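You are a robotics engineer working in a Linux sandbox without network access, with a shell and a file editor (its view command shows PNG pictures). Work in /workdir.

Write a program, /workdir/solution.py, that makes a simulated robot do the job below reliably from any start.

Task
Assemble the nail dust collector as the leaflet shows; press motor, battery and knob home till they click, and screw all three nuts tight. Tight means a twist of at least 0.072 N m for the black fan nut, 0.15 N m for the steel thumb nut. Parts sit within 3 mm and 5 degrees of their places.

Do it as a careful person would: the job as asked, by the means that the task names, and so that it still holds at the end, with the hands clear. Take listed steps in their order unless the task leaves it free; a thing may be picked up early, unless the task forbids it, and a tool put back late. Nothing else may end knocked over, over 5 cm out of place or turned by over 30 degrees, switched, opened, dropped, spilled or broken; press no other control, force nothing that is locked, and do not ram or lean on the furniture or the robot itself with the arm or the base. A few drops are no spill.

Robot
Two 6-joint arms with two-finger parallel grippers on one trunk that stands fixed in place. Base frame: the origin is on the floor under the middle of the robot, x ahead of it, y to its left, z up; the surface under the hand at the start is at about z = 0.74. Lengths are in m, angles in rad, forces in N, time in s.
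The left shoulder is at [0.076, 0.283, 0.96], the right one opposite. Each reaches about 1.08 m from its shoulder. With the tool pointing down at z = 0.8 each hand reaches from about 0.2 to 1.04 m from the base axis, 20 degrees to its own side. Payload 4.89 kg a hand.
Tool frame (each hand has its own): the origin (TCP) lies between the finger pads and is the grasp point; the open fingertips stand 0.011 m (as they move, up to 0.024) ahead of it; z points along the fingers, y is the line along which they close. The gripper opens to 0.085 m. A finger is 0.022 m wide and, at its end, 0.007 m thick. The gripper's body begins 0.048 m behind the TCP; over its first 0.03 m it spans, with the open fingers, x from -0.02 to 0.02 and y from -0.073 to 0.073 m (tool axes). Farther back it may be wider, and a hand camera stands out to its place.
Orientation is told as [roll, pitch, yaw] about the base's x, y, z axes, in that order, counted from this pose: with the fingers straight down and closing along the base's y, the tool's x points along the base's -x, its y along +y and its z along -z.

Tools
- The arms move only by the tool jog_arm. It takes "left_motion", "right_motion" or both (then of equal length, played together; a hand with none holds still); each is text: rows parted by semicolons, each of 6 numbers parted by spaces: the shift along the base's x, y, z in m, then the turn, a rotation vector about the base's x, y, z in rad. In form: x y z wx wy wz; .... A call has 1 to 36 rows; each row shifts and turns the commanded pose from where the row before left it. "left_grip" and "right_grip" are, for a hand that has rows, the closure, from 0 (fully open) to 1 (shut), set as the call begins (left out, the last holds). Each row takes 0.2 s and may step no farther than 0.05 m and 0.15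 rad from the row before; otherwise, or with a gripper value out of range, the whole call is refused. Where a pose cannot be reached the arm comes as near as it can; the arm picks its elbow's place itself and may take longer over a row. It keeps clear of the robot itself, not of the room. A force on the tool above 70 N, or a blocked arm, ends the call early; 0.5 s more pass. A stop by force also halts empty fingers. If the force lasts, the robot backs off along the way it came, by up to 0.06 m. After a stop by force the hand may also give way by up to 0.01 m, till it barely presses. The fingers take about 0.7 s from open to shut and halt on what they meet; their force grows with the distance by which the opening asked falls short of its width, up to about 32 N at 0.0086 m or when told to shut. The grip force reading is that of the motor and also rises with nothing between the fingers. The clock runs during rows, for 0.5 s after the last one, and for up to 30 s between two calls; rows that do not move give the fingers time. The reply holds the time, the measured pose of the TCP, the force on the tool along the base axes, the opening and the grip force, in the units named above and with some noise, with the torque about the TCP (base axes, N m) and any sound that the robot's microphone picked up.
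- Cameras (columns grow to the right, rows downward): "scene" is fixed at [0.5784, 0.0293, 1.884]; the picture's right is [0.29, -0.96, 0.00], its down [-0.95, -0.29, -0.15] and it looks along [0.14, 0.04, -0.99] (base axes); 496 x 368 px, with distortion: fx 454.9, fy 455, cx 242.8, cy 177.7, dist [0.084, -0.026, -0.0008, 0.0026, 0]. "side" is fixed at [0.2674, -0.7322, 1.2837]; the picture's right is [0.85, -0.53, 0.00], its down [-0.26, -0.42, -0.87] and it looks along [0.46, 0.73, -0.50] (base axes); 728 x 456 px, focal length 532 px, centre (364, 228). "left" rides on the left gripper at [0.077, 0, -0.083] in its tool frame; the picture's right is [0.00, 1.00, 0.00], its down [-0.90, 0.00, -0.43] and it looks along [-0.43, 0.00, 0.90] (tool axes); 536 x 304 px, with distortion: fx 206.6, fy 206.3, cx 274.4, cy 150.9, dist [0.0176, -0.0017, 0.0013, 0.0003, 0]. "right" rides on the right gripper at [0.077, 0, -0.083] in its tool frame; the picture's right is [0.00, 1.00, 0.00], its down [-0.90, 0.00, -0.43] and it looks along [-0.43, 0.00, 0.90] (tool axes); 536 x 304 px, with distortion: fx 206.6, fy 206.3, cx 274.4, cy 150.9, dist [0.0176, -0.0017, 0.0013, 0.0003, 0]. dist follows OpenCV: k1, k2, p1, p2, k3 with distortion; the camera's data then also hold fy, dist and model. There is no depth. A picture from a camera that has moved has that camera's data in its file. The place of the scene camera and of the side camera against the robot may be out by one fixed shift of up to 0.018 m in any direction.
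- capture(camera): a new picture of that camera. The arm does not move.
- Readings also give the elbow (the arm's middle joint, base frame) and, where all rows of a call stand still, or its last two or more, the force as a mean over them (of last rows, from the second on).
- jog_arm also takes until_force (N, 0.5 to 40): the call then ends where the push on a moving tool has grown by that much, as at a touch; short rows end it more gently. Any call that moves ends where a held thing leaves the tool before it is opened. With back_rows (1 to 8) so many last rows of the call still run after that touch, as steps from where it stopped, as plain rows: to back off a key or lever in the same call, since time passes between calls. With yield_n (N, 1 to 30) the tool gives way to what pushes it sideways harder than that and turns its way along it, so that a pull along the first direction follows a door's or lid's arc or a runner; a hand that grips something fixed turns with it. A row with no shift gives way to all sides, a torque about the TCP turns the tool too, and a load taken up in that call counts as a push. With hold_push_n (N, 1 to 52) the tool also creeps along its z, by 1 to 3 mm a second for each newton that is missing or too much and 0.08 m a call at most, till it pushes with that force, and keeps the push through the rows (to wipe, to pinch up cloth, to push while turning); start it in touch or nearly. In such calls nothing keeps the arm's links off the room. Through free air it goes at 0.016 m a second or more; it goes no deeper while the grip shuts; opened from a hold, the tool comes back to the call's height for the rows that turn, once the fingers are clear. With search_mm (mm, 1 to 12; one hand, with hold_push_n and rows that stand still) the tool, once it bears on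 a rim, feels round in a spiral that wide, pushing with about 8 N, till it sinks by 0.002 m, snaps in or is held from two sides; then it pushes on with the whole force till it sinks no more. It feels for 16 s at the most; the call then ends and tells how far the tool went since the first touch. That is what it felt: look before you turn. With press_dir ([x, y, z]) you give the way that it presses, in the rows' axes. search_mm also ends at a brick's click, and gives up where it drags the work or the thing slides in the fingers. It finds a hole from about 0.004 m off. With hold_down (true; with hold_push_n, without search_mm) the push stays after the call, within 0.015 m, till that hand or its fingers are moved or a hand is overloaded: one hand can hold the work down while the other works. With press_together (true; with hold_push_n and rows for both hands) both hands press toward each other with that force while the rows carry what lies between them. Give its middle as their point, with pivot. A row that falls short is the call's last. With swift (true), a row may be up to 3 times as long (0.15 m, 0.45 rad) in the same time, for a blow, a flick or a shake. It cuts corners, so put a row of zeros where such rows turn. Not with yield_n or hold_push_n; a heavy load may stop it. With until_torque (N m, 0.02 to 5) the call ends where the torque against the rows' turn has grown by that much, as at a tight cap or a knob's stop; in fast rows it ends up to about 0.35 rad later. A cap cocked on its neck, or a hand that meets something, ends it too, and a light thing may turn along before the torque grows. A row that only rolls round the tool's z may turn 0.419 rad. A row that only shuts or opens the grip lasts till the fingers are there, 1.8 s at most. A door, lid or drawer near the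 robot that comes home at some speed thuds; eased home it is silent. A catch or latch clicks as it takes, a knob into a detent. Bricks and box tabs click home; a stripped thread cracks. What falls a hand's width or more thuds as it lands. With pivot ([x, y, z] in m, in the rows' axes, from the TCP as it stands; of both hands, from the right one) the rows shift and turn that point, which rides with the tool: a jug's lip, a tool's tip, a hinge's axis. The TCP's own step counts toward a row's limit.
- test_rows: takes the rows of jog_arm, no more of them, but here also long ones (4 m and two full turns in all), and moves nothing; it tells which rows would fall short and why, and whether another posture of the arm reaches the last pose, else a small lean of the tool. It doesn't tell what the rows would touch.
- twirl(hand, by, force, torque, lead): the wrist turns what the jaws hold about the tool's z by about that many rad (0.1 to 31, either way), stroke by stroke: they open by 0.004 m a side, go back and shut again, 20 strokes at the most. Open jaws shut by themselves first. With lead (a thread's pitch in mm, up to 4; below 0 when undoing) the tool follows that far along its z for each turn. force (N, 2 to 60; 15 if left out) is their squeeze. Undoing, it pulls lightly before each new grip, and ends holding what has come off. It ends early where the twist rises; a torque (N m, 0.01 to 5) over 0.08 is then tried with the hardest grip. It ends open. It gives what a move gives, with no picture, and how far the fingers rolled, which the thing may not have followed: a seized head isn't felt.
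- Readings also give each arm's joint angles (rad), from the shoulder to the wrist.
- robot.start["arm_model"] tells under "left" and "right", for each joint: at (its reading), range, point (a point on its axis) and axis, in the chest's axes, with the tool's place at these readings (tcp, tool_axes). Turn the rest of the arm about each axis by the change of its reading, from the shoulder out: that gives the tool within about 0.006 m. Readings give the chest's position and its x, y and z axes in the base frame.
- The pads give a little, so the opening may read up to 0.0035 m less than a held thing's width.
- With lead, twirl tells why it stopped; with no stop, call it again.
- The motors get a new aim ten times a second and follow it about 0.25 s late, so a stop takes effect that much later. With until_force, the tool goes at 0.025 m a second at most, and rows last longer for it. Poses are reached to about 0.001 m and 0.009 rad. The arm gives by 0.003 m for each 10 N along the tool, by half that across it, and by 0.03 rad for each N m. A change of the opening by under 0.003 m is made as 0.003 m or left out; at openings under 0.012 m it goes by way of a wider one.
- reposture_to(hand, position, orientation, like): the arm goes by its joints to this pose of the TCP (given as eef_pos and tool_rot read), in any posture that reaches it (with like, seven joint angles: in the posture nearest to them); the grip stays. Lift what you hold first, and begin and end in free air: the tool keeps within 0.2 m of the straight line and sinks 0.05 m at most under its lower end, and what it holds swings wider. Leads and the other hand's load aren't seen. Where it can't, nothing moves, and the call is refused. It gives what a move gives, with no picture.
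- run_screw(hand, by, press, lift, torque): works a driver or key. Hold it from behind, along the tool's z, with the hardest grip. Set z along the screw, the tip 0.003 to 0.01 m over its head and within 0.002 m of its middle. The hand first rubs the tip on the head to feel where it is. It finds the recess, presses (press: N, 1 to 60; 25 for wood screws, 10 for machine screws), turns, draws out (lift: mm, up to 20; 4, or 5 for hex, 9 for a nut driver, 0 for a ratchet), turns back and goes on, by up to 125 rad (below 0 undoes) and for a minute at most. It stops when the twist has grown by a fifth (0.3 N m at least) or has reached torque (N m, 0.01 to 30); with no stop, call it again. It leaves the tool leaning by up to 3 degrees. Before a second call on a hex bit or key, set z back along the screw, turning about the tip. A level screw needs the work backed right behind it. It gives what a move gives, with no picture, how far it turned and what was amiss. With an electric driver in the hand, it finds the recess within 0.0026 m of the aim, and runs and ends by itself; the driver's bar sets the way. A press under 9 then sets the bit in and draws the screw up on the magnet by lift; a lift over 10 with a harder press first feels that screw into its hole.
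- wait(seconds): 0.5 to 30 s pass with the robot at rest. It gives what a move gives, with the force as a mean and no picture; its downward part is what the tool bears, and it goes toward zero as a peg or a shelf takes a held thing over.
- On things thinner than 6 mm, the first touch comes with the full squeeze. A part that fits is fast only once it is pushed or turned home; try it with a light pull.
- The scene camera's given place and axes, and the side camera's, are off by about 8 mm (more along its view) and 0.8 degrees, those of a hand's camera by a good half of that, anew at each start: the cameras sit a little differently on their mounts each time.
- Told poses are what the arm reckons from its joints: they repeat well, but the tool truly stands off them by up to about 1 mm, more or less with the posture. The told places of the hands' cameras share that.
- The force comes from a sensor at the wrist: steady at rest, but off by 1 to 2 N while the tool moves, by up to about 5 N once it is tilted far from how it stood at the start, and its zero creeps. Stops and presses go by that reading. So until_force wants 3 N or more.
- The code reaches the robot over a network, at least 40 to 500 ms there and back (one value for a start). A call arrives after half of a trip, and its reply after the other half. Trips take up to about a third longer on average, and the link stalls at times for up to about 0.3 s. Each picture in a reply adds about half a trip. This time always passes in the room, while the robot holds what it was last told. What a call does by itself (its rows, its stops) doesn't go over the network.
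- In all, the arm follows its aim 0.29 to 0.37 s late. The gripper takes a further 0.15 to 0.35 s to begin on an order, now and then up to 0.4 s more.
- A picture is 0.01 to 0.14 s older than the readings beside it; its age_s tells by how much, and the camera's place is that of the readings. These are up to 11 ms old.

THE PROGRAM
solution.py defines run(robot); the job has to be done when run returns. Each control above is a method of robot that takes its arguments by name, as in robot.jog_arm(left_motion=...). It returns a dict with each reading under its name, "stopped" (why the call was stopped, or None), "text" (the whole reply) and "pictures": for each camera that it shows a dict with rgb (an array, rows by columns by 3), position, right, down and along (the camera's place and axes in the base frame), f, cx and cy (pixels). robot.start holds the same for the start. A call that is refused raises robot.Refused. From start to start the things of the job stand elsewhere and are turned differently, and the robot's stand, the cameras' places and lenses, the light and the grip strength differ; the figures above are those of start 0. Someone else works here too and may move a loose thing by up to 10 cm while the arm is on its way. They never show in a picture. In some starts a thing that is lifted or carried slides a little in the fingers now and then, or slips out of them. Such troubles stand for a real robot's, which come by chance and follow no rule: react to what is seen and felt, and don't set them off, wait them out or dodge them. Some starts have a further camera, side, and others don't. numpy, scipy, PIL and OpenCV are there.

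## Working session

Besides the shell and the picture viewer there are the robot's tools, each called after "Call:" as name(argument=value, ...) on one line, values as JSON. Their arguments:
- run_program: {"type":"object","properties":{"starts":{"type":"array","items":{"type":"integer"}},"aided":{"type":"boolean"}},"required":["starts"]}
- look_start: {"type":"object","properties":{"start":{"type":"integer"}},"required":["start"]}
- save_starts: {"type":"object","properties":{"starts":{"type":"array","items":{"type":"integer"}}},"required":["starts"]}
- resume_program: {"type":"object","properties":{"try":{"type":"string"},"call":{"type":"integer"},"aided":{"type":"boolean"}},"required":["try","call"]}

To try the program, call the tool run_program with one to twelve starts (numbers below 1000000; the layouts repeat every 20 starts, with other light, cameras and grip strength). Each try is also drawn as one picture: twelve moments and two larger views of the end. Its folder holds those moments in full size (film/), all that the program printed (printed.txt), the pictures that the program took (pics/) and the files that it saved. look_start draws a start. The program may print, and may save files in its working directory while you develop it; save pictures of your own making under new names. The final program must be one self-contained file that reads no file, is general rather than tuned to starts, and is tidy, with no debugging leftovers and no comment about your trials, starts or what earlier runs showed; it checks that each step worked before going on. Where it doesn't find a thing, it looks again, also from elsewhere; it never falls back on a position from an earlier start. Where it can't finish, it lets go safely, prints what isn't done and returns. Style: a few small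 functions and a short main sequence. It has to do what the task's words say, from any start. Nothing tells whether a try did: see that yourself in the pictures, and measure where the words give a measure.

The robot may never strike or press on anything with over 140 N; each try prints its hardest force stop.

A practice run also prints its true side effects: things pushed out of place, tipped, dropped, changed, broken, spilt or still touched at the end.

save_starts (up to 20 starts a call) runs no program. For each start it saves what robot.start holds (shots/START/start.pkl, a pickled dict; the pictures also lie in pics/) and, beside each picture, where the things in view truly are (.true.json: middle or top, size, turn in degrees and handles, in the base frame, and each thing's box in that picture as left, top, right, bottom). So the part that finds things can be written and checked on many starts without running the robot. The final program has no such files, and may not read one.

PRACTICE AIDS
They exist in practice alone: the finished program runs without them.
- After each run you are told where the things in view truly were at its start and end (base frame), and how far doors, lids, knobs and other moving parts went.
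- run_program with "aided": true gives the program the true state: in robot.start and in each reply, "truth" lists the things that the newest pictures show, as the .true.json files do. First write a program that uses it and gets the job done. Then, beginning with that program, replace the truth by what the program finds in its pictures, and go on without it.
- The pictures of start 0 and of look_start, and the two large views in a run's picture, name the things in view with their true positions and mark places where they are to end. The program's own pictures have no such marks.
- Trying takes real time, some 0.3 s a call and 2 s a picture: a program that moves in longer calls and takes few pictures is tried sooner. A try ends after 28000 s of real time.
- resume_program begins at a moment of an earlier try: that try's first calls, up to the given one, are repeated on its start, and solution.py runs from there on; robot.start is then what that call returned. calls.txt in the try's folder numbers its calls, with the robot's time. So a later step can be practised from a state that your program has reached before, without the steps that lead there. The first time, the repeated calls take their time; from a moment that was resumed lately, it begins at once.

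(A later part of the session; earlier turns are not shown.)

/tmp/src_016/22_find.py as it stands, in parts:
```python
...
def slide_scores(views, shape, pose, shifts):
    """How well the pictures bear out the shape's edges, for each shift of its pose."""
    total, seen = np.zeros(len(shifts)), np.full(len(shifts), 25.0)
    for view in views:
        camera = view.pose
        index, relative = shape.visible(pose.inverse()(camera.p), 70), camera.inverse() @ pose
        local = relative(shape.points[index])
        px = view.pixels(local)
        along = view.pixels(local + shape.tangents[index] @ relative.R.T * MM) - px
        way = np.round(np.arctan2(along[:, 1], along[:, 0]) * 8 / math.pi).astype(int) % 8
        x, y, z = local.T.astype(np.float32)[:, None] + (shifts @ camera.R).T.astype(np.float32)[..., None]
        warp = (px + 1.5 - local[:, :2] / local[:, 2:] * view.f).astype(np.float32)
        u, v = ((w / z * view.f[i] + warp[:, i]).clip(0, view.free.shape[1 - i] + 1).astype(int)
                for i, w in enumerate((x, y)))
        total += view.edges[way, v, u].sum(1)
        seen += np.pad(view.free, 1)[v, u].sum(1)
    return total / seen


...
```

```bash
cd /workdir; cat src/30_hand.py src/40_bench.py
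```

```text
# ---------------------------------------------------------------- the hands

DOWN = np.diag([-1.0, 1.0, -1.0])
CAMERA = Pose(np.array([0.07686, 0, -0.0831]),
              Rotation.from_matrix([[0, -0.9027, -0.4302], [1, 0, 0], [0, -0.4302, 0.9027]]).as_matrix())
OPEN = 0.0851
WRIST, REACH = 0.242, 0.805
SWING = 2.35
GIVE = 0.15 * MM
STILL = np.zeros(6)


class Trouble(Exception):
    def __init__(self, why, dropped=None):
        super().__init__(why)
        self.dropped = dropped


def tip_reach(opening):
    """How far the fingertips stand ahead of the TCP."""
    return np.interp(opening / MM, [0, 25, 38, 48, 59, 72, 85], [24, 23.8, 22.7, 21.3, 19.1, 15.6, 10.9]) * MM


def finger_solids(opening):
    w, tip = opening / MM / 2, tip_reach(opening) / MM
    for s in (-1, 1):
        yield prism(plate(22, 7, 0, s * (w + 3.5)), tip - 38, tip)
        yield np.vstack([at(plate(15, 6, 0, s * (w + 7)), tip - 6),
                         prism(plate(28, 22, 0, s * (w + 13)), tip - 58, tip - 38)])
        yield np.vstack([prism(plate(30, 14, 0, s * (w + 23)), tip - 52, tip - 44), at(plate(40, 52, 0, s * 48), -70)])


@cache
def hand_points(opening):
    """Points all over the fingers, the wrist and the camera, in the tool's frame."""
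    wrist, camera = prism(disc(45, sides=8), -220, -75), prism(plate(44, 44, 80), -125, -72)
    return Shape([*finger_solids(opening), wrist, camera], spacing=6).points


def facing(yaw, pitch=0.0):
    return turn(Z * yaw) @ turn(Y * pitch) @ DOWN


def heading(tool_R):
    return Pose(None, tool_R @ DOWN).yaw


class Hand:
    """One arm with its gripper and camera; its load is a thing in the tool's frame."""

    def __init__(self, robot, side, sounds):
        self.robot, self.side, self.sounds = robot, side, sounds
        self.sign = 1 if side == "left" else -1
        self.shoulder = np.add(robot.start["chest position"], robot.start["arm_model"][side]["point"][0])
        self.mount, self.white, self.camera_offsets, self.casts = upright(0, 0, 0), None, [], []
        self.load = None
        self.read(robot.start)
        self.aim = self.pose

    def call(self, control, **arguments):
        try:
            reply = control(**arguments)
        except self.robot.Refused as refusal:
            raise Trouble(refusal)
        self.sounds.extend(re.findall("snap|pop", str(reply.get("heard"))))
        return reply

    def read(self, reply):
        rot = Rotation.from_euler("xyz", reply[self.side + "_tool_rot"]).as_matrix()
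        self.pose = Pose(np.array(reply[self.side + "_eef_pos"], float), rot @ DOWN)
        self.opening = reply[self.side + "_grip_width"]
        self.force = np.array(reply[self.side + "_wrist_force"], float)
        self.twist = reply[self.side + "_wrist_torque"][2]

    def jog(self, rows, opening=None, **options):
        """Plays the rows; returns why they were stopped, or None."""
        if opening is not None:
            options[self.side + "_grip"] = float(np.clip(1 - opening / OPEN, 0, 1))
        options[self.side + "_motion"] = "; ".join(" ".join(f"{v:.5f}" for v in row) for row in rows)
        reply = self.call(self.robot.jog_arm, **options)
        self.read(reply)
        for row in rows:
            self.aim = self.aim.moved(row[:3]).turned(row[3:])
        trust = 1.0 if reply["stopped"] or "hold_push_n" in options else 0.4 * (not np.any(rows[-1]))
        self.aim = self.aim.moved(trust * (self.pose.p - self.aim.p)).turned(
            trust * turn_of(self.pose.R @ self.aim.R.T))
        if self.load and (self.opening < 8 * MM or "left the tool" in str(reply["stopped"])):
            load = self.let_go(16 * MM)
            raise Trouble(f"the {load.kind.name} slipped out", Thing(load.kind, self.pose @ load.pose))
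        return reply["stopped"]

    def poses_along(self, goals, step):
        """A way through the goals; the wrist turns by way of straight ahead, never past its end."""
        poses = [self.aim]
        for goal in goals:
            here = poses[-1]
            yaw, swing = heading(here.R), heading(goal.R) - heading(here.R)
            lean = turn(-Z * yaw) @ here.R
            tip, shift = turn_of(turn(-Z * (yaw + swing)) @ goal.R @ lean.T), goal.p - here.p
            count = math.ceil(max(np.linalg.norm(shift) / step, math.hypot(swing, *tip) / 0.135) - 1e-6)
            poses += [Pose(here.p + shift * t, turn(Z * (yaw + swing * t)) @ turn(tip * t) @ lean)
                      for t in np.linspace(0, 1, count + 1)[1:]]
        return poses

    def rows_along(self, goals, step):
        poses = self.poses_along(goals, step)
        return [np.r_[b.p - a.p, turn_of(b.R @ a.R.T)] for a, b in zip(poses, poses[1:])]

    def go(self, *goals, step=0.04, opening=None):
        rows = self.rows_along(goals, step) + [STILL]
        for i in range(0, len(rows), 36):
            stopped = self.jog(rows[i:i + 36], opening)
            if stopped:
                raise Trouble(stopped)

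    def feel(self, goal, force=5, step=1.5 * MM):
        """Moves gently toward the goal; tells whether it touched something."""
        rows = self.rows_along([goal], step) or [STILL]
        return any(self.jog(rows[i:i + 36], until_force=force) for i in range(0, len(rows), 36))

    def push(self, force, **search):
        self.jog([STILL] * 10, hold_push_n=force, **search)

    def roll(self, angle, **options):
        """Turns about the tool's own axis, clockwise from above; returns why it was stopped, or None."""
        count = max(1, math.ceil(abs(angle) / 0.4))
        return self.jog([np.r_[0, 0, 0, self.aim.R[:, 2] * angle / count]] * count, **options)

    def rest_twist(self):
        """The twist that the sensor reads while the fingers hold nothing."""
        readings = []
        for _ in range(4):
            self.jog([STILL])
            readings.append(self.twist)
        return np.mean(readings)

    def set_opening(self, opening):
        self.jog([STILL] * 4, opening)

    def let_go(self, gap=8 * MM):
        load, self.load = self.load, None
        self.set_opening(self.opening + gap)
        return load

    def body(self):
        """Points all over the hand and its load, in the tool's frame."""
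        points = hand_points(round(self.opening, 2))
        return np.vstack([points, self.load.corners, self.load.pose(self.load.kind.shape.points)]) if self.load else points

    def bearing(self, pose):
        """The way in which the arm points when the tool has this pose."""
        x, y, _ = pose(-Z * WRIST) - self.shoulder
        return math.atan2(y, x) + self.sign * math.asin(0.134 / max(0.134, math.hypot(x, y)))

    def joints(self, pose):
        """The wrist's three joints when the tool has this pose; the forearm ends at the last."""
        across = turn(Z * self.bearing(pose)) @ Y
        return np.cumsum([pose(-Z * WRIST), -0.1 * unit(np.cross(pose.R[:, 2], across)), 0.127 * self.sign * across], 0)

    def stretch(self, pose):
        return np.linalg.norm(self.joints(pose)[-1] - self.shoulder)

    def leftmost(self, pose):
        return max(self.joints(pose)[-1, 1] + 0.054, pose(self.body())[:, 1].max())

    def within_reach(self, pose):
        way = (self.shoulder - pose.p) * [1, 1, 0]
        return pose.moved(unit(way) * max(0, self.stretch(pose) - REACH + 0.02))

    def look(self):
        view = View(self.call(self.robot.capture, camera=self.side)["pictures"][self.side], self)
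        self.camera_offsets.append(view.told.p - self.pose(CAMERA.p))
        view.told = view.told.moved(-np.median(self.camera_offsets[-9:], axis=0))
        view.tool = view.told @ CAMERA.inverse()
        view.free[-len(view.free) // 9:] = 0
        view.blank(*(view.tool(solid) for solid in finger_solids(self.opening)))
        self.casts.append(view.cast())
        self.white = np.median(self.casts[:9], axis=0)
        return view


# ---------------------------------------------------------------- what stands where

OVER_ALL = TABLE + 0.12
HIGH = TABLE + 0.31
AROUND_HOUSING = [((0, 0.08), 0.22, 0, 0.1), ((0, -0.08), 0.22, 0, 0.1), ((0, 0), 0.2, -1.4, 0),
                  ((0, 0), 0.2, 0, -0.45), ((0, 0), 0.2, 1.4, 0.3), ((0.02, 0), 0.18, 0, 0.44)]
AROUND_PART = [(0.9, -0.25), (-0.9, -0.25), (0, 0.25), (1.4, 0.15), (-1.4, 0.15), (0, 0.6),
               (2.0, -0.1), (-2.0, -0.1), (0.2, -0.15), (0.7, 0.4), (-0.7, 0.4)]


class Bench:
    """The table as last seen, and the moves that need to know of it."""

    def __init__(self, robot):
        sounds = []
        self.hands = [Hand(robot, side, sounds) for side in ("right", "left")]
        self.hand = self.housing = self.leaflet = None
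        self.boards, self.loose, self.done, self.decoys, self.fumbles = [], [], [], [], []
        self.wall, self.surveys = math.inf, 0

    @property
    def fixtures(self):
        return [thing for thing in (self.housing, self.leaflet, *self.boards) if thing]

    def seat(self, step):
        return self.housing.pose @ upright(*np.multiply(step.seat, MM))

    def park(self, hand):
        self.travel(hand, Pose(np.array([0.45, 0.38 * hand.sign, HIGH]), DOWN), OPEN)

    def use(self, hand):
        if self.hand not in (None, hand):
            self.park(self.hand)
        self.hand = hand
        return hand

    def rise(self, points):
        """How far the points have to go up, or may come down, to pass just over what is near them."""
        shortfall = TABLE - points[:, 2].min()
        for thing in [self.housing, *self.boards, *self.loose]:
            near = beyond(ConvexHull(thing.corners[:, :2]).equations, points[:, :2]) < 0.025
            shortfall = max(shortfall, thing.corners[:, 2].max() - points[near, 2].min(initial=math.inf))
        return shortfall + 0.015

    def way(self, hand, corners):
        """Poses along the corners: an empty hand goes over everything, a load no higher than it must."""
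        body, poses = hand.body(), hand.poses_along(corners, 0.02 if hand.load else 0.035)
        needed = [pose.p[2] + (self.rise(pose(body)) if hand.load else max(0, OVER_ALL - pose(body)[:, 2].min()))
                  for pose in poses]
        heights = np.minimum(np.maximum.accumulate(needed), np.maximum.accumulate(needed[::-1])[::-1])
        return [pose.moved(Z * (z - pose.p[2])) for pose, z in zip(poses, heights)]

    def travel(self, hand, goal, opening=None):
        """Takes the hand to the goal by a short and low way that keeps clear of the leaflet."""
        def price(way):
            room = np.array([self.leaflet.distance(pose(hand.body())).min() for pose in way])
            return 1000 * (0.02 - room).clip(0).sum() + sum(pose.p[2] - TABLE for pose in way)

        ways = [self.way(hand, [hand.aim.moved(-X * back), goal.moved(-X * back), goal]) for back in (0, 0.05, 0.12)]
        way = min(ways, key=price) if self.leaflet else ways[0]
        if way[0].p[2] > hand.aim.p[2] + MM:
            hand.go(way[0], step=0.015)
        hand.go(*way[1:], step=0.025 if hand.load else 0.045, opening=opening)
        if abs(way[-1].p[2] - goal.p[2]) > MM:
            hand.go(goal, step=0.015)

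    def look_from(self, hand, pose):
        while hand.leftmost(pose) > self.wall - 0.025:
            pose = pose.moved(-Y * 0.005)
        pose = hand.within_reach(pose)
        while self.leaflet and self.leaflet.distance(pose(hand_points(OPEN))).min() < 0.02:
            pose = pose.moved([-0.01, 0, 0.005])
        self.travel(hand, pose, OPEN)
        return hand.look()

    def look_at(self, hand, point, distance, yaw, pitch):
        R = facing(yaw, pitch)
        return self.look_from(hand, Pose(point - R @ CAMERA(Z * distance), R))

    def look_down(self, hand, places, yaw=0.0):
        return [self.look_from(hand, Pose(np.array([np.clip(x, 0.33, 0.82), y * hand.sign, HIGH]), facing(yaw, 0.15)))
                for x, y in places]

    def find_housing(self, hand):
        kind = self.housing.kind if self.housing else KINDS["housing"]
        for y, yaw in ((0.1, 0), (0.0, 0.5), (0.05, -0.5)):
            views = self.look_down(hand, [(x, y) for x in (0.45, 0.62, 0.79)], yaw)
            found = recognise(views, kind, [[0.3, -0.35], [1.1, 0.35]], floors=[TABLE], least=0.45)
            if found:
                self.housing = replace(found, pose=upright(*found.pose.p[:2], TABLE, found.pose.yaw), views=())
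                return
        raise Trouble("the housing is not to be seen")

    def find_wall(self, hand):
        """The wall at the table's left end shows as a dark seam."""
        x, ys = self.housing.pose.p[0], np.arange(0.4, 0.85, 0.002)
        view, = self.look_down(hand, [(x - 0.22, 0.27)])
        grid = np.stack(np.meshgrid(np.arange(x - 0.3, x + 0.05, 0.005), ys, TABLE), -1).reshape(-1, 3)
        px = view.project(grid).reshape(len(ys), -1, 2)
        light, seen = np.log(view.sample(view.image, px).mean(2)), view.sample(view.free, px, cv2.BORDER_CONSTANT)
        dip = ((np.minimum(light[12:], light[:-12]) - light[6:-6]).clip(-0.03, 0.03) * seen[12:] * seen[:-12]).mean(1)
        if dip.max() > 0.005:
            self.wall = ys[6 + dip.argmax()]

    def calibrate(self, hand):
        """Learns how the hand's camera sits on its mount, from pictures all round the housing."""
        middle = self.housing.pose(Z * 0.06)
        views = [self.look_at(hand, middle + [x, y * hand.sign, 0], *how) for (x, y), *how in AROUND_HOUSING]
        pose = fit(views, HOUSING, self.housing.pose, ON_TABLE, (14, 12, 10, 8, 6, 4, 3, 2, 2, 2), eye=hand)
        self.housing = replace(self.housing, pose=upright(*pose.p[:2], TABLE, pose.yaw), views=views[2:])
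        return edge_match(views, HOUSING, pose) > 0.4

    def refit_housing(self, views):
        shape = self.housing.kind.shape
        pose = fit(views, shape, self.housing.pose, RESTING, (7, 5, 4, 3, 2, 2))
        if min(edge_match([view], shape, pose) for view in views) < 0.25:
            return False
        self.housing = replace(self.housing, pose=upright(*pose.p[:2], TABLE, pose.yaw), views=views)
        return True

    def see_housing(self, hand):
        """Looks where exactly the housing stands now; returns the pictures."""
        for _ in range(3):
            views = [self.look_at(hand, self.housing.pose(Z * 0.06), 0.21, *how) for how in ((0.7, 0), (-0.7, 0.3))]
            if self.refit_housing(views):
                return views
            self.find_housing(hand)
        raise Trouble("the housing is not to be made out")

    def survey(self, hand):
        x, shift = self.housing.pose.p[0], 0.03 * (self.surveys % 3)
        places = [(x - 0.25, 0.36), (x - 0.07, 0.4), (x + 0.12, 0.36), (x + 0.12, 0.12), (x - 0.07, 0.08), (x - 0.25, 0.12)]
        return self.look_down(hand, np.add(places, [-shift, shift]))

    def find_leaflet(self, views):
        kind, point = KINDS["leaflet"], self.housing.pose.p + [0.25, 0, 0.1]
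        near = sorted(views, key=lambda view: np.linalg.norm(view.tool.p - point))[:4]
        facing_us = [turn(Z * (yaw - math.pi / 2)) for yaw in np.arange(-0.3, 0.31, 0.02)]
        poses = [fit(near, kind.shape, pose, ON_TABLE, (9, 7, 5, 4, 3, 2, 2))
                 for pose in guesses(near, kind.shape, facing_us, point, 0.16, [TABLE])[:3]]
        self.leaflet = best_of(Thing(kind, pose, edge_match(near, kind.shape, pose)) for pose in poses)

    def find_boards(self, views):
        for side in (-0.68, 0.68):
            half = self.housing.pose.p[:2] + np.sort([[-0.36, 0], [0.28, side]], axis=0)
            self.boards += filter(None, [recognise(views, KINDS["board"], half, floors=[TABLE])])

    def known_besides(self, kind):
        return [self.leaflet, *self.loose, *(decoy for decoy in self.decoys[-2:] if decoy.kind is kind)]

    def take_stock(self, views):
        """Finds the parts that are still to be fitted."""
        self.loose, self.surveys = [], self.surveys + 1
        area = self.housing.pose.p[:2] + [[-0.36, -0.68], [0.28, 0.68]]
        for step in sorted(STEPS[len(self.done):], key=lambda step: list(KINDS).index(step.name)):
            others = [self.housing, *self.known_besides(step.kind)]
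            self.loose += filter(None, [recognise(views, step.kind, area, others, least=0.22)])

    def get_to_know(self):
        for hand in self.hands:
            self.park(hand)
        views = []
        for hand in self.hands:
            self.use(hand)
            if not self.housing:
                self.find_housing(hand)
            if not self.calibrate(hand):
                hand.mount = upright(0, 0, 0)
                self.find_housing(hand)
                if not self.calibrate(hand):
                    raise Trouble(f"the {hand.side} camera does not make out the housing")
            if hand.side == "left":
                self.find_wall(hand)
            views += self.survey(hand)
        self.find_leaflet(views)
        self.find_boards(views)
        self.take_stock(views)

    def whereabouts(self, kind):
        """The likeliest place of such a part; where the table shows none, it may lie on the housing."""
        if all(thing.kind is not kind for thing in self.loose):
            order = sorted(self.hands, key=lambda hand: hand is not self.hand)
            self.take_stock([view for hand in order for view in self.survey(self.use(hand))])
        things = [thing for thing in self.loose if thing.kind is kind]
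        if not things:
            self.decoys = []
        return max(things, key=lambda thing: thing.score or 1, default=Thing(kind, self.housing.pose))

    def forget(self, thing):
        self.loose = [other for other in self.loose if other is not thing]

    def look_round(self, hand, place, skip):
        """Three pictures of the place, from sides where the housing doesn't hide it."""
        for z in (0.015, 0.045, 0.11):
            point = np.r_[place, TABLE + z]
            sides = [how for how in AROUND_PART if not self.housing.hides(point, point - facing(*how) @ CAMERA.R[:, 2])]
            if len(sides) > 2:
                break
        return [self.look_at(hand, point, 0.23, *sides[(3 * skip + i) % len(sides)]) for i in range(3)]

    def search(self, views, thing):
        """The thing where it was or near there: on the table, or else on or in something that stands there."""
        kind, place, others = thing.kind, np.r_[thing.middle[:2], TABLE + 4 * MM], self.known_besides(thing.kind)
        floors = FLOORS if any(board.distance(place[None]) < 0 for board in self.boards) else FLOORS[::-1]
        found = judged(views, kind, thing.pose, floors)
        searches = [(place[:2] + [[-0.15], [0.15]], [self.housing, *others], floors, LIKELY)]
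        others += [Thing(kind, self.seat(step)) for step in self.done if step.kind is kind]
        for host in (self.housing, *self.loose):
            searches += [([host.corners.min(0), host.corners.max(0)], [other for other in others if other is not host],
                          [host.pose.p[2] + shelf * MM], 0.45)
                         for shelf in host.kind.shelves if host.distance(place[None]) < 0.05]
        for search in searches:
            if found.score < SURE:
                found = best_of(filter(None, [found, recognise(views, kind, *search)]))
        turned_over = kind.two_faced and not thing.score and found.pose.R[:, 2] @ thing.pose.R[:, 2] < -0.1
        return found.flipped() if turned_over else found

    def inspect(self, hand, thing):
        """Looks at a loose thing from close by; returns it as it lies now, or None."""
        self.forget(thing)
        misses = len(self.fumbles)
        for _ in range(4):
            seen = self.search(self.look_round(hand, thing.middle[:2], misses), thing)
            if seen.score < LIKELY:
                misses += 1
            elif math.dist(seen.middle[:2], thing.middle[:2]) > 0.03:
                thing = replace(seen, score=thing.score)
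            else:
                self.loose.append(seen)
                return seen
        self.decoys += [thing] * bool(thing.score)
        return None

    def fumbled(self, thing, tool, why):
        """Notes a grasp that failed; after three, the thing is taken to be something else."""
        self.fumbles.append(tool)
        if len(self.fumbles) % 3 == 0:
            self.forget(thing)
            self.decoys.append(thing)
        return Trouble(f"the {thing.kind.name} {why}")

    def free_spot(self, radius):
        """A place in front of the housing with room for a thing of this radius."""
        x, y, _ = self.housing.pose.p
        spots = np.mgrid[x - 0.3 + radius:x - 0.1:0.01, y - 0.18:y + 0.18:0.01, TABLE:TABLE + 1].reshape(3, -1).T
        room = np.min([thing.distance(spots + Z * 4 * MM) for thing in self.fixtures + self.loose], axis=0)
        return spots[np.argmax(room.clip(0, radius + 0.07) - 0.1 * abs(spots[:, 1]) - 0.02 * abs(spots[:, 0] - x + 0.21))]

    def record(self, step):
        """From now on the part belongs to the housing's shape."""
        self.done.append(step)
        shape, part, seat = self.housing.kind.shape, step.kind.shape, upright(*np.multiply(step.seat, MM))
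        solids, marks = [seat(solid) for solid in part.solids], [seat(mark) for mark in part.marks]
        if step.name == "grille":
            shape = Shape(shape.solids + solids, shape.marks + marks, shape.screens, spacing=3)
        else:
            shape = Shape(shape.solids, shape.marks, shape.screens + [np.vstack(solids)], spacing=3)
        self.housing = replace(self.housing, kind=replace(self.housing.kind, shape=shape))
```

```bash
cd /workdir; cat src/50_job.py; cat dev/debug.py dev/drops.py
```

```text
# ---------------------------------------------------------------- taking and setting down

LEAST_PITCH, MOST_PITCH = -0.55, 0.85


@dataclass
class Grasp:
    price: float
    tool: Pose
    width: float
    square: bool = False    # the part is then held as for fitting
    opening: float = OPEN


def righting(lean):
    """The wrist's pitch that stands a load upright, or as nearly as may be."""
    return np.clip(-lean, LEAST_PITCH, MOST_PITCH)


def square_grasps(step, pose):
    period, width, up = step.kind.period, step.width * MM, pose.R[:, 2]
    if pose.tilt < (0.55 if period else 0.1):
        for angle, higher in product(np.arange(0, 6.2, period or math.pi / 12), (0, 3, 6.5)):
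            y = pose.R @ turn(Z * (step.across + angle)) @ X
            tcp = pose(Z * ((step.tips + higher) * MM + tip_reach(width)))
            yield Grasp(3 * higher, Pose(tcp, np.c_[np.cross(up, y), y, -up]), width, square=True)


def slanted_grasps(kind, pose):
    """Grasps for a part that lies askew or in a cramped place, and has to be set down again first."""
    handle, up = kind.shape.solids[kind.handle], pose.R[:, 2]
    centre = pose((handle.min(0) + handle.max(0)) / 2)
    for angle in np.arange(0, 6.2, kind.period / 2 or math.pi / 12):
        across = turn(Z * angle) @ X
        y, width = pose.R @ across, np.ptp(handle @ across)
        yaw = math.atan2(-y[0], y[1])
        for pitch in np.linspace(LEAST_PITCH, MOST_PITCH, 8) if abs(y[2]) < 0.3 and width < 0.07 else ():
            R, lean = facing(yaw, pitch), wrap(math.atan2(up @ turn(Z * yaw) @ X, up[2]) - pitch)
            price = 25 + 40 * abs(y[2]) + 5 * (pitch ** 2 + righting(lean) ** 2)
            price += 120 * max(0, abs(lean + righting(lean)) - 0.25)
            for depth, aside in product((6, 3, 0), (0, -4, 4, -8, 8)):
                tcp = centre + R @ [aside * MM, 0, depth * MM - tip_reach(width)]
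                yield Grasp(price + 3 * (6 - depth) + 0.2 * aside ** 2, Pose(tcp, R), width)


def leaning(bench, hand, grasp):
    """The grasp itself and, near the wall or the end of the arm's reach, the same with the wrist leaning back."""
    yield grasp
    tool, tips = grasp.tool, grasp.tool(Z * (tip_reach(grasp.width) - 3 * MM))
    for axis, cramped in ((X, hand.leftmost(tool) > bench.wall - 0.015), (-Y, hand.stretch(tool) > REACH)):
        for lean in (0.1, 0.2, 0.35, 0.55) if cramped else ():
            leant = Pose(tips + turn(axis * lean) @ (tool.p - tips), turn(axis * lean) @ tool.R)
            yield Grasp(grasp.price + 20 + 30 * lean + 250 * abs(leant.R[2, 1] - tool.R[2, 1]), leant, grasp.width)


def strain(bench, hand, tool):
    """A price for how near the pose is to the arm's limits and to the wall."""
    yaw = heading(tool.R)
    return (abs(yaw) + 200 * (hand.stretch(tool) > REACH) + 30 * max(0, 10 - (bench.wall - hand.leftmost(tool)) / MM)
            + 1000 * (abs(yaw) > SWING + 0.2 or abs(yaw - hand.bearing(tool)) > 2.9))


def crowding(hand, tool, opening, obstacles):
    """A price for how near the hand comes to the obstacles on its way to the pose."""
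    points = np.vstack([tool(hand_points(opening)), hand.joints(tool) - Z * 0.07])
    points = np.vstack([points - tool.R[:, 2] * back for back in (0, 0.02, 0.045)])
    room = np.array([obstacle.clearance(points) for obstacle in obstacles]) / MM
    return (0.15 * (10 - room) ** 2 + 100 * (1.2 - room).clip(0)).sum()


def priced(bench, hand, thing, grasp, limit):
    """The grasp with a wide and with a narrow opening, at its whole price, if that may be under the limit."""
    tool, shut = grasp.tool, grasp.tool(hand_points(round(grasp.width, 3)))
    price = grasp.price + strain(bench, hand, tool) + 100 * max(0, 1.2 - (shut[:, 2].min() - TABLE) / MM)
    price += sum(40 for failed in bench.fumbles
                 if math.dist(failed.p, tool.p) < 5 * MM and np.linalg.norm(turn_of(failed.R.T @ tool.R)) < 0.5)
    obstacles = [other for other in bench.fixtures + bench.loose
                 if other is not thing and other.distance(tool.p[None]) < 0.25]
    for gap, extra in ((16 * MM, 0), (8 * MM, 4)) if price < limit else ():
        opening = round(min(grasp.width + gap, OPEN), 3)
        extra += 100 * max(0, 0.5 - thing.clearance(tool(hand_points(opening))) / MM)
        yield replace(grasp, price=price + extra + crowding(hand, tool, opening, obstacles), opening=opening)


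def best_grasp(bench, hand, step, thing):
    best = Grasp(math.inf, None, 0)
    for grasp in sorted([*square_grasps(step, thing.pose), *slanted_grasps(step.kind, thing.pose)], key=lambda g: g.price):
        for way in leaning(bench, hand, grasp) if grasp.price < best.price else ():
            best = min([best, *priced(bench, hand, thing, way, best.price)], key=lambda g: g.price)
    if best.price > 1000:
        raise bench.fumbled(thing, hand.aim, "lies where the fingers can't get at it")
    return best


def take(bench, hand, step, thing):
    """Grips the part, after a last look from just above it; tells whether it is held as for fitting."""
    shape, grasp = thing.kind.shape, best_grasp(bench, hand, step, thing)
    tool, level = grasp.tool, abs(thing.pose.R[2, 2]) > 0.999999
    bench.travel(hand, tool.moved(-tool.R[:, 2] * 0.045), grasp.opening)
    view = hand.look()
    pose = fit([*thing.views, view], shape, thing.pose, RESTING if level else FREELY, (3, 2, 2))
    if edge_match([view], shape, pose) < 0.2:
        raise bench.fumbled(thing, tool, "is not where it was")
    shift = (pose(shape.middle) - thing.middle) * [1, 1, not level]
    tool = tool.moved(shift)
    hand.go(tool.moved(-tool.R[:, 2] * 0.035))
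    if hand.feel(tool, force=6, step=4 * MM):
        raise bench.fumbled(thing, tool, "can't be reached: the fingers met something")
    hand.go(tool)
    hand.set_opening(0)
    if abs(hand.opening - grasp.width) > 4 * MM:
        hand.set_opening(grasp.opening)
        raise bench.fumbled(thing, tool, "was missed")
    middle, R = tool.R.T @ (thing.middle + shift - hand.pose.p) * [1, 0, 1], tool.R.T @ thing.pose.R
    R = turn(np.cross(R[:, 2], unit(R[:, 2] * [1, 0, 1]))) @ R
    hand.load, bench.fumbles = Thing(thing.kind, Pose(middle - R @ shape.middle, R)), []
    bench.forget(thing)
    return grasp.square


def set_down(bench, hand):
    """Stands the load on a free spot, as upright as the wrist can make it."""
    load, opening = hand.load, round(min(hand.opening + 16 * MM, OPEN), 3)
    spot, up = bench.free_spot(load.kind.shape.radius), DOWN @ load.pose.R[:, 2]
    tools = [Pose(np.r_[(spot - R @ load.middle)[:2], TABLE - (hand.body() @ R[2]).min()], R)
             for R in (facing(yaw, righting(math.atan2(up[0], up[2]))) for yaw in np.linspace(-1.5, 1.5, 7))]
    tool = min(tools, key=lambda tool: strain(bench, hand, tool)
               + crowding(hand, tool, opening, bench.fixtures + bench.loose))
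    bench.travel(hand, tool.moved(Z * 0.015))
    hand.feel(tool.moved(-Z * 3 * MM), force=4)
    hand.go(hand.aim.moved(Z * 0.5 * MM))
    hand.let_go(16 * MM)
    bench.loose.append(Thing(load.kind, tool @ load.pose))
    hand.go(hand.aim.moved(-tool.R[:, 2] * 0.04), step=0.01)


def tool_over(seat, step):
    return Pose(seat(Z * ((step.tips + step.meets + 10) * MM + tip_reach(step.width * MM))), DOWN)


def fetch(bench, step):
    """Gets the part squarely into a hand that reaches its seat; returns that hand."""
    for _ in range(6):
        thing, goal = bench.whereabouts(step.kind), tool_over(bench.seat(step), step)
        there = Pose(thing.middle, DOWN)
        hand = bench.use(min(bench.hands, key=lambda hand: hand.stretch(there) + 0.2 * (hand.stretch(goal) > REACH)
                             + 10 * max(0, hand.stretch(there) - REACH + 0.04)))
        if not any(view.eye is hand for view in bench.housing.views):
            bench.see_housing(hand)
        thing = bench.inspect(hand, thing)
        if thing:
            reaches = hand.stretch(goal) <= max(REACH, min(other.stretch(goal) for other in bench.hands))
            if take(bench, hand, step, thing) and reaches:
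                return hand
            set_down(bench, hand)
    raise Trouble(f"the {step.name} was not found or could not be stood upright")


def draw_near(bench):
    """Where a seat is beyond both arms, slides the housing a little toward the robot by its rim."""
    beyond = max(min(hand.stretch(tool_over(bench.seat(step), step)) for hand in bench.hands) for step in STEPS) - REACH
    if beyond < -5 * MM:
        return
    rim = min((bench.housing.pose(np.array([-10, y, 80]) * MM) for y in (-69.5, 69.5)), key=lambda point: point[0])
    tool = Pose(rim, facing(wrap(bench.housing.pose.yaw, math.pi)))
    room = min(bench.housing.distance(thing.corners + X * 0.045).min() for thing in bench.loose) + 0.04
    shift = -X * np.clip(min(beyond + 0.015, room), 0, 0.04)
    hand = bench.hand
    bench.travel(hand, tool.moved(Z * 0.025), 45 * MM)
    if not hand.feel(tool):
        hand.set_opening(0)
        hand.go(hand.aim.moved(shift), step=3 * MM)
        hand.let_go(16 * MM)
        bench.housing.pose = bench.housing.pose.moved(shift)
    bench.see_housing(hand)


# ---------------------------------------------------------------- fitting

def check_load(hand, view):
    """Allows for a load that has slid down the fingers; one that has turned or shifted won't do."""
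    shape, was = hand.load.kind.shape, view.tool @ hand.load.pose
    along_fingers = [0.15 * MM, 0.15 * MM, 5 * MM, 0.003, 0.003, 0.003]
    slid = max((fit([view], shape, was.moved(-Z * drop * MM), along_fingers, (4, 3, 2, 2)) for drop in (0, 4, 8, 12)),
               key=lambda pose: edge_match([view], shape, pose) - 5 * abs(pose.p[2] - was.p[2]))
    match, free = (edge_match([view], shape, pose) for pose in (slid, fit([view], shape, slid, FREELY)))
    if match < max(0.15, 0.45 * free):
        raise Trouble(f"the {hand.load.kind.name} has shifted in the fingers")
    if was.p[2] - slid.p[2] > 1.5 * MM:
        hand.load.pose = hand.load.pose.moved(Z * (was.p[2] - slid.p[2]))


def seated_tool(bench, hand, step):
    """The tool's pose when the load is in its seat."""
    seat, held = bench.seat(step), hand.load.pose
    yaw, period = SWING if step.twist else 0.0, step.kind.period
    if period:
        yaw += wrap(seat.yaw - Pose(None, DOWN @ held.R).yaw - yaw, period)
    return Pose(seat.p - facing(yaw) @ held.p, facing(yaw))


def height(hand, tool):
    return (hand.pose.p[2] - tool.p[2]) / MM


def misfit(hand, why):
    """The trouble with a load that won't go on; a two-faced one is then taken to be upside down."""
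    if hand.load.kind.two_faced:
        hand.load = hand.load.flipped()
    return Trouble(f"the {hand.load.kind.name} {why}")


def bring_in(bench, hand, step):
    """Lowers the load into its guide, feeling round for it if need be; returns the seated tool pose."""
    for attempt in range(3):
        bench.travel(hand, seated_tool(bench, hand, step).moved(Z * (step.meets + 18) * MM))
        view = hand.look()
        check_load(hand, view)
        view.blank(view.tool(hand.load.corners))
        if step.kind.shape.radius < 0.06 and not bench.refit_housing([view, *bench.housing.views * (not attempt)]):
            bench.housing.views = ()
            raise Trouble("the housing is not where it was")
        tool = seated_tool(bench, hand, step)
        hand.go(tool.moved(Z * (step.meets + 5) * MM), step=5 * MM)
        hand.go(tool.moved(Z * (step.meets + 5) * MM))
        if step.click:
            hand.sounds.clear()
        hand.feel(tool.moved(-Z * 3 * MM))
        if step.rests + 2 < height(hand, tool) < step.meets - 2.5 and not step.twist:
            hand.push(12 if step.click else 7)
        if height(hand, tool) > step.rests + 2:
            hand.push(12 if step.click else 5, search_mm=4)
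        if height(hand, tool) < step.rests + 2.4:
            return tool
        hand.go(hand.aim.moved(Z * (step.meets + 18 - height(hand, tool)) * MM), step=4 * MM)
    raise misfit(hand, "does not find its way in")


def press_home(hand):
    for force in (30, 45):
        hand.push(force)
        if hand.sounds[-1:] == ["snap"]:
            hand.let_go()
            return
    raise misfit(hand, "does not click")


def tighten(hand, step, zero):
    """Turns the nut on in small steps until the twist is well over its due; tells whether it got there."""
    felt = [0, 0, 0]
    while len(felt) < 24 and sorted(felt)[-3] < 1.5 * step.twist and (len(felt) < 12 or max(felt) > 0.06):
        hand.roll(0.7 * step.twist)
        felt.append(hand.twist - zero)
    return sorted(felt)[-3] > 1.1 * step.twist


def screw(hand, step, tool):
    """Runs the nut down stroke by stroke, bearing on it and following its sideways pull, and tightens it."""
    if height(hand, tool) < 1.8:
        raise misfit(hand, "slides over the thread")
    axis = hand.pose(hand.load.pose.p)
    grip = Pose(np.r_[axis[:2], tool(hand.load.pose.p)[2] + (step.tips + 2.5) * MM + tip_reach(step.width * MM)], tool.R)
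    for _ in range(18):
        hand.jog([np.r_[-Z * 3 * MM, 0, 0, 0]])
        seated = hand.roll(heading(hand.aim.R) + SWING, until_torque=0.08)
        pull = hand.force
        hand.let_go()
        grip = grip.moved((pull - hand.force) * [1, 1, 0] * GIVE)
        hand.roll(heading(hand.aim.R) - SWING)
        hand.go(grip)
        zero = hand.rest_twist() if seated else 0
        hand.set_opening(0)
        if abs(hand.opening - step.width * MM) > 3 * MM:
            hand.set_opening((step.width + 8) * MM)
            raise Trouble(f"the {step.name} is off its thread", Thing(step.kind, upright(*axis)))
        if seated and tighten(hand, step, zero):
            hand.let_go()
            return
    if hand.feel(grip.moved(Z * 0.012), force=4):
        print(f"The {step.name} is on its thread but may not be tight.")
        hand.let_go()
        return
    hand.load = Thing(step.kind, grip.inverse() @ upright(*axis))
    raise misfit(hand, "does not take the thread")


def press_again(hand):
    """If the motor has been heard to leave its catch, presses it home again by the nut."""
    for force in (30, 45) if "pop" in hand.sounds else ():
        hand.set_opening(0)
        hand.push(force)
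        hand.let_go()
        if hand.sounds[-1] == "snap":
            break
    hand.sounds.clear()


def in_place(bench, hand, step):
    """Looks at the result. A part that lies in its place only loosely is taken again if it is off."""
    views = bench.see_housing(hand)
    if step.click or step.twist:
        return
    seat, shape = bench.seat(step), step.kind.shape
    starts = [seat.turned(Z * yaw) for yaw in (np.arange(0, step.kind.period, 0.15) if step.kind.period < 1 else [0])]
    pose = max((fit(views, shape, start, FREELY) for start in starts), key=lambda pose: edge_match(views, shape, pose))
    off = seat.inverse() @ pose
    if edge_match(views, shape, pose) < 0.25:
        raise Trouble(f"the {step.name} is not in its place")
    if np.linalg.norm(off.p[:2]) > 2.4 * MM or off.p[2] > 4 * MM or off.tilt > 0.07:
        take(bench, hand, step, Thing(step.kind, pose, views=views))
        raise Trouble(f"the {step.name} sat askew")


def back_off(bench, trouble):
    """Gets the hand out of what it was doing, and stands its load on the table."""
    hand, bench.housing.views = bench.hand, ()
    bench.loose += filter(None, [trouble.dropped])
    hand.jog([STILL] * 3)
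    if hand.load:
        set_down(bench, hand)
    elif hand.aim.p[2] < OVER_ALL:
        hand.go(hand.aim.moved(-hand.aim.R[:, 2] * 0.02), step=5 * MM)


def install(bench, step):
    last = None
    for _ in range(12):
        try:
            if last:
                back_off(bench, last)
            hand = fetch(bench, step)
            tool = bring_in(bench, hand, step)
            if step.click:
                press_home(hand)
            elif step.twist:
                screw(hand, step, tool)
                press_again(hand)
            else:
                hand.let_go()
            in_place(bench, hand, step)
            return bench.record(step)
        except Trouble as trouble:
            last = trouble
    raise last


def finish(bench):
    """Lets go of anything still held and takes the hands away."""
    for hand in sorted(bench.hands, key=lambda hand: hand is not bench.hand) * 2:
        try:
            if hand.load:
                set_down(bench, hand)
            bench.park(hand)
        except Trouble as trouble:
            print(f"While clearing the {hand.side} hand: {trouble}.")


def run(robot):
    bench = Bench(robot)
    try:
        bench.get_to_know()
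        draw_near(bench)
        for step in STEPS:
            install(bench, step)
    except Exception as trouble:
        print(f"Stopped: {trouble}. Not fitted:", ", ".join(step.name for step in STEPS[len(bench.done):]))
    finish(bench)


# ================= development logging only
import pickle, time, traceback, re
np.set_printoptions(suppress=True,precision=1,linewidth=170)
NOW=[0.]; NV=[0]; TRUTH={}; NCALL=[0]; LOGF=open('log.txt','w')
def log(*a): print('%d@%.0f'%(NCALL[0],NOW[0]),*a,file=LOGF,flush=True)
def fmt(p): return '%s y%.1f t%.1f'%(p.p*1e3,np.degrees(p.yaw),np.degrees(p.tilt))
def th(t): return 'None' if t is None else '%s %s s%.2f'%(t.kind.name,fmt(t.pose),t.score)
CAP=[2300]
class Cap(BaseException): pass
class Spy:
    def __init__(s,r): s.r=r
    def __getattr__(s,k): return getattr(s.r,k)
    def capture(s,**kw):
        NCALL[0]+=1; r=s.r.capture(**kw); s.last=r; return r
    def jog_arm(s,**kw):
        NCALL[0]+=1
        if NOW[0]>CAP[0]: raise Cap()
        try: r=s.r.jog_arm(**kw)
        except Exception as e: log('REFUSED',e,str(kw)[:300]); raise
        NOW[0]=r['time_s']; side='left' if 'left_motion' in kw else 'right'; o={k:v for k,v in kw.items() if 'motion' not in k and 'grip' not in k}
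        if o or r['stopped'] or r.get('heard'):
            extra=[l for l in r['text'].split('\n') if 'went since' in l]
            log('   ',side[0],o,np.array(r[side+'_eef_pos'])*1e3,'yaw %.2f'%r[side+'_tool_rot'][2],'F',np.array(r[side+'_wrist_force']),'T',np.array(r[side+'_wrist_torque'])*100,'w %.1f ff %.0f'%(r[side+'_grip_width']*1e3,r[side+'_finger_force']),'HEARD '+str(r['heard']) if r.get('heard') else '',re.sub(r'stopped in row (\d+) \(.*?\): ',r'r\1 ',re.sub('the force on the tool changed.*','touch',re.sub('the torque grew.*','torque',r['stopped'] or '')))[:110],*extra)
        return r
_look=Hand.look
def look(self):
    v=_look(self); v.n=NV[0]; NV[0]+=1
    pickle.dump(dict(rgb=v.rgb,told=(v.told.p,v.told.R),f=v.f,centre=v.centre,dist=v.dist,opening=self.opening,side=self.side,white=self.white,mount=(self.mount.p,self.mount.R),time=NOW[0],call=NCALL[0],truth=self.robot.last.get('truth'),load=self.load and (self.load.kind.name,self.load.pose.p,self.load.pose.R)),open('view%03d.pkl'%v.n,'wb'))
    return v
Hand.look=look
_tinit=Trouble.__init__
def tinit(s,*a): _tinit(s,*a); log('TROUBLE',a[0],*[th(x) for x in a[1:]]); 'was dropped' in str(a[0]) or print('%d@%.0f'%(NCALL[0],NOW[0]),str(a[0])[:70],end='; ')
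Trouble.__init__=tinit
def spy(owner,name,before=None,after=None):
    f=owner[name] if isinstance(owner,dict) else getattr(owner,name)
    def g(*a,**k):
        if before: log(name,before(*a,**k))
        t0=time.process_time(); r=f(*a,**k)
        if after: log(name,'->',after(r,*a,**k),'v%d cpu%.0f'%(NV[0]-1,time.process_time()-t0))
        return r
    owner.__setitem__(name,g) if isinstance(owner,dict) else setattr(owner,name,g)
G=globals()
spy(Bench,'find_housing',after=lambda r,b,h:th(b.housing))
spy(Bench,'calibrate',after=lambda r,b,h:'%s %s m%.2f mount %s %s'%(r,fmt(b.housing.pose),edge_match(b.housing.views,HOUSING,b.housing.pose),h.mount.p*1e3,turn_of(h.mount.R)*1e3))
spy(Bench,'refit_housing',after=lambda r,b,vs:'%s %s %s'%(r,fmt(b.housing.pose),['%.2f'%edge_match([v],b.housing.kind.shape,b.housing.pose) for v in vs]))
spy(Bench,'take_stock',after=lambda r,b,vs:'\n      '.join(th(t) for t in [b.leaflet,*b.boards,*b.loose]))
spy(Bench,'inspect',after=lambda r,b,h,t:h.side+' '+th(r))
spy(Bench,'find_wall',after=lambda r,b,h:b.wall)
spy(Bench,'free_spot',after=lambda r,*a:r*1e3)
spy(G,'install',before=lambda b,s:'=========== '+s.name)
spy(G,'best_grasp',after=lambda r,b,h,s,t:'price %.0f sq %d wall %.0f str %.0f %s head %.2f tilt %.2f w%.0f o%.0f room %s'%(r.price,r.square,min(999,(b.wall-h.leftmost(r.tool))*1e3),h.stretch(r.tool)*1e3,r.tool.p*1e3,heading(r.tool.R),np.arccos(min(1,-r.tool.R[2,2])),r.width*1e3,r.opening*1e3,{x.kind.name:round(float(x.clearance(r.tool(hand_points(r.opening)))*1e3),1) for x in b.fixtures+b.loose if x is not t and x.clearance(r.tool(hand_points(r.opening)))<.01}))
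spy(Bench,'search',after=lambda r,b,vs,t:th(r))
spy(G,'take',after=lambda r,b,h,s,t:'w %.1f held %s'%(h.opening*1e3,fmt(Pose(np.zeros(3),DOWN)@h.load.pose)))
def _cl(h,v):
    S=h.load.kind.shape; was=v.tool@h.load.pose; fr=fit([v],S,was,FREELY); sl=fit([v],S,was,[0.15*MM,0.15*MM,5*MM,.003,.003,.003],(4,3,2,2))
    return 'v%d was %.2f slid %.2f dz %.1f free %.2f d %s t%.1f'%(v.n,edge_match([v],S,was),edge_match([v],S,sl),(sl.p[2]-was.p[2])*1e3,edge_match([v],S,fr),(fr.p-was.p)*1e3,np.degrees(fr.tilt))
spy(G,'check_load',before=_cl)
spy(G,'bring_in',after=lambda r,b,h,s:'goal %s off %s'%(r.p*1e3,(h.pose.p-r.p)*1e3))
spy(G,'set_down',before=lambda b,h:h.side)
spy(G,'draw_near',after=lambda r,b:fmt(b.housing.pose))
_roll=Hand.roll; FELT=[]
def roll(s,a,**k):
    r=_roll(s,a,**k)
    if 0<a<.2 and not k: FELT.append(round(s.twist*100))
    return r
Hand.roll=roll
def _ti(r,h,s,z):
    o='%s zero %.3f %s'%(r,z,FELT); print(s.name,sorted(FELT)[-3:],end='; '); FELT.clear(); return o
spy(G,'tighten',after=_ti)
def _ip(r,b,h,s):
    seat,S,vs=b.seat(s),s.kind.shape,b.housing.views
    p=max((fit(vs,S,seat.turned(Z*y),FREELY) for y in (np.arange(0,.78,.15) if s.name=='impeller' else [0])),key=lambda p:edge_match(vs,S,p)); return '%s m%.2f'%(fmt(seat.inverse()@p),edge_match(vs,S,p))
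spy(G,'in_place',after=_ip)
def _guard(owner,name):
    f=owner[name] if isinstance(owner,dict) else getattr(owner,name)
    def g(*a,**k):
        try: return f(*a,**k)
        except Trouble: raise
        except Exception: log(traceback.format_exc()); print(traceback.format_exc()[-700:]); raise
    owner.__setitem__(name,g) if isinstance(owner,dict) else setattr(owner,name,g)
_guard(G,'install'); _guard(G,'draw_near'); _guard(Bench,'get_to_know')
_run=run
def run(robot):
    try: _run(Spy(robot)); print('END %.0f s, %d calls, %d views'%(NOW[0],NCALL[0],NV[0]))
    except (Exception,Cap): log(traceback.format_exc()); print(traceback.format_exc()[-600:])


# ================= development: let parts fall on the way, to practise picking them up again
RNG=np.random.default_rng(); BUDGET=[0]; LOW=0.2
_travel=Bench.travel
def travel(b,hand,goal,opening=None):
    if hand.load and BUDGET[0]>0 and sys._getframe(1).f_code.co_name=='bring_in':
        BUDGET[0]-=1
        ways=[b.way(hand,[hand.aim.moved(-X*k),goal.moved(-X*k),goal]) for k in (0,.05,.12)]
        way=min(ways,key=lambda w:1000*(0.02-np.array([b.leaflet.distance(p(hand.body())).min() for p in w])).clip(0).sum()+sum(p.p[2]-TABLE for p in w))
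        hand.go(way[0],step=0.015); rows=hand.rows_along(way[1:],0.025); k=int(len(rows)*RNG.uniform(LOW,1.0))
        for i in range(0,k,36): hand.jog(rows[i:min(k,i+36)])
        load,hand.load=hand.load,None; where=hand.pose
        hand.jog((rows[k:k+2]+[STILL]*3),hand.opening+RNG.uniform(3,6)*MM); hand.set_opening(hand.opening+10*MM)
        log('DROP',load.kind.name,'%d/%d'%(k,len(rows)),'over',b.housing.pose.inverse()((hand.pose@load.pose).p)*1e3)
        raise Trouble('the %s was dropped'%load.kind.name,Thing(load.kind,hand.pose@load.pose))
    return _travel(b,hand,goal,opening)
Bench.travel=travel
import sys
def screw(hand,step,tool):
    if height(hand,tool)<1.8: raise misfit(hand,'slides over the thread')
    hand.jog([np.r_[-Z*3*MM,0,0,0]]); hand.roll(heading(hand.aim.R)+SWING,until_torque=0.08); hand.let_go()
_install=install
def install(b,step):
    BUDGET[0]=1; t0=NOW[0]; CAP[0]=NOW[0]+450
    if t0>2300: return
    try: _install(b,step); print('%s ok %.0f'%(step.name,NOW[0]-t0),end='; ')
    except (Trouble,Cap) as e:
        print('%s FAILED %s'%(step.name,e)); log('FAILED',step.name); CAP[0]=1e9; b.done.append(step)
        try: back_off(b,Trouble('giving up'))
        except Trouble: pass
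    CAP[0]=1e9
```

```bash
cd /workdir; sed -i 's|u, v = ((w / z \* view.f\[i\]|u, v = ((w / z.clip(0.01) * view.f[i]|' src/22_find.py; grep -n "z.clip" src/22_find.py; ./mk dev/debug.py; tail -5 solution.py
```

```text
96:        u, v = ((w / z.clip(0.01) * view.f[i] + warp[:, i]).clip(0, view.free.shape[1 - i] + 1).astype(int)
_guard(G,'install'); _guard(G,'draw_near'); _guard(Bench,'get_to_know')
_run=run
def run(robot):
    try: _run(Spy(robot)); print('END %.0f s, %d calls, %d views'%(NOW[0],NCALL[0],NV[0]))
    except (Exception,Cap): log(traceback.format_exc()); print(traceback.format_exc()[-600:])
```

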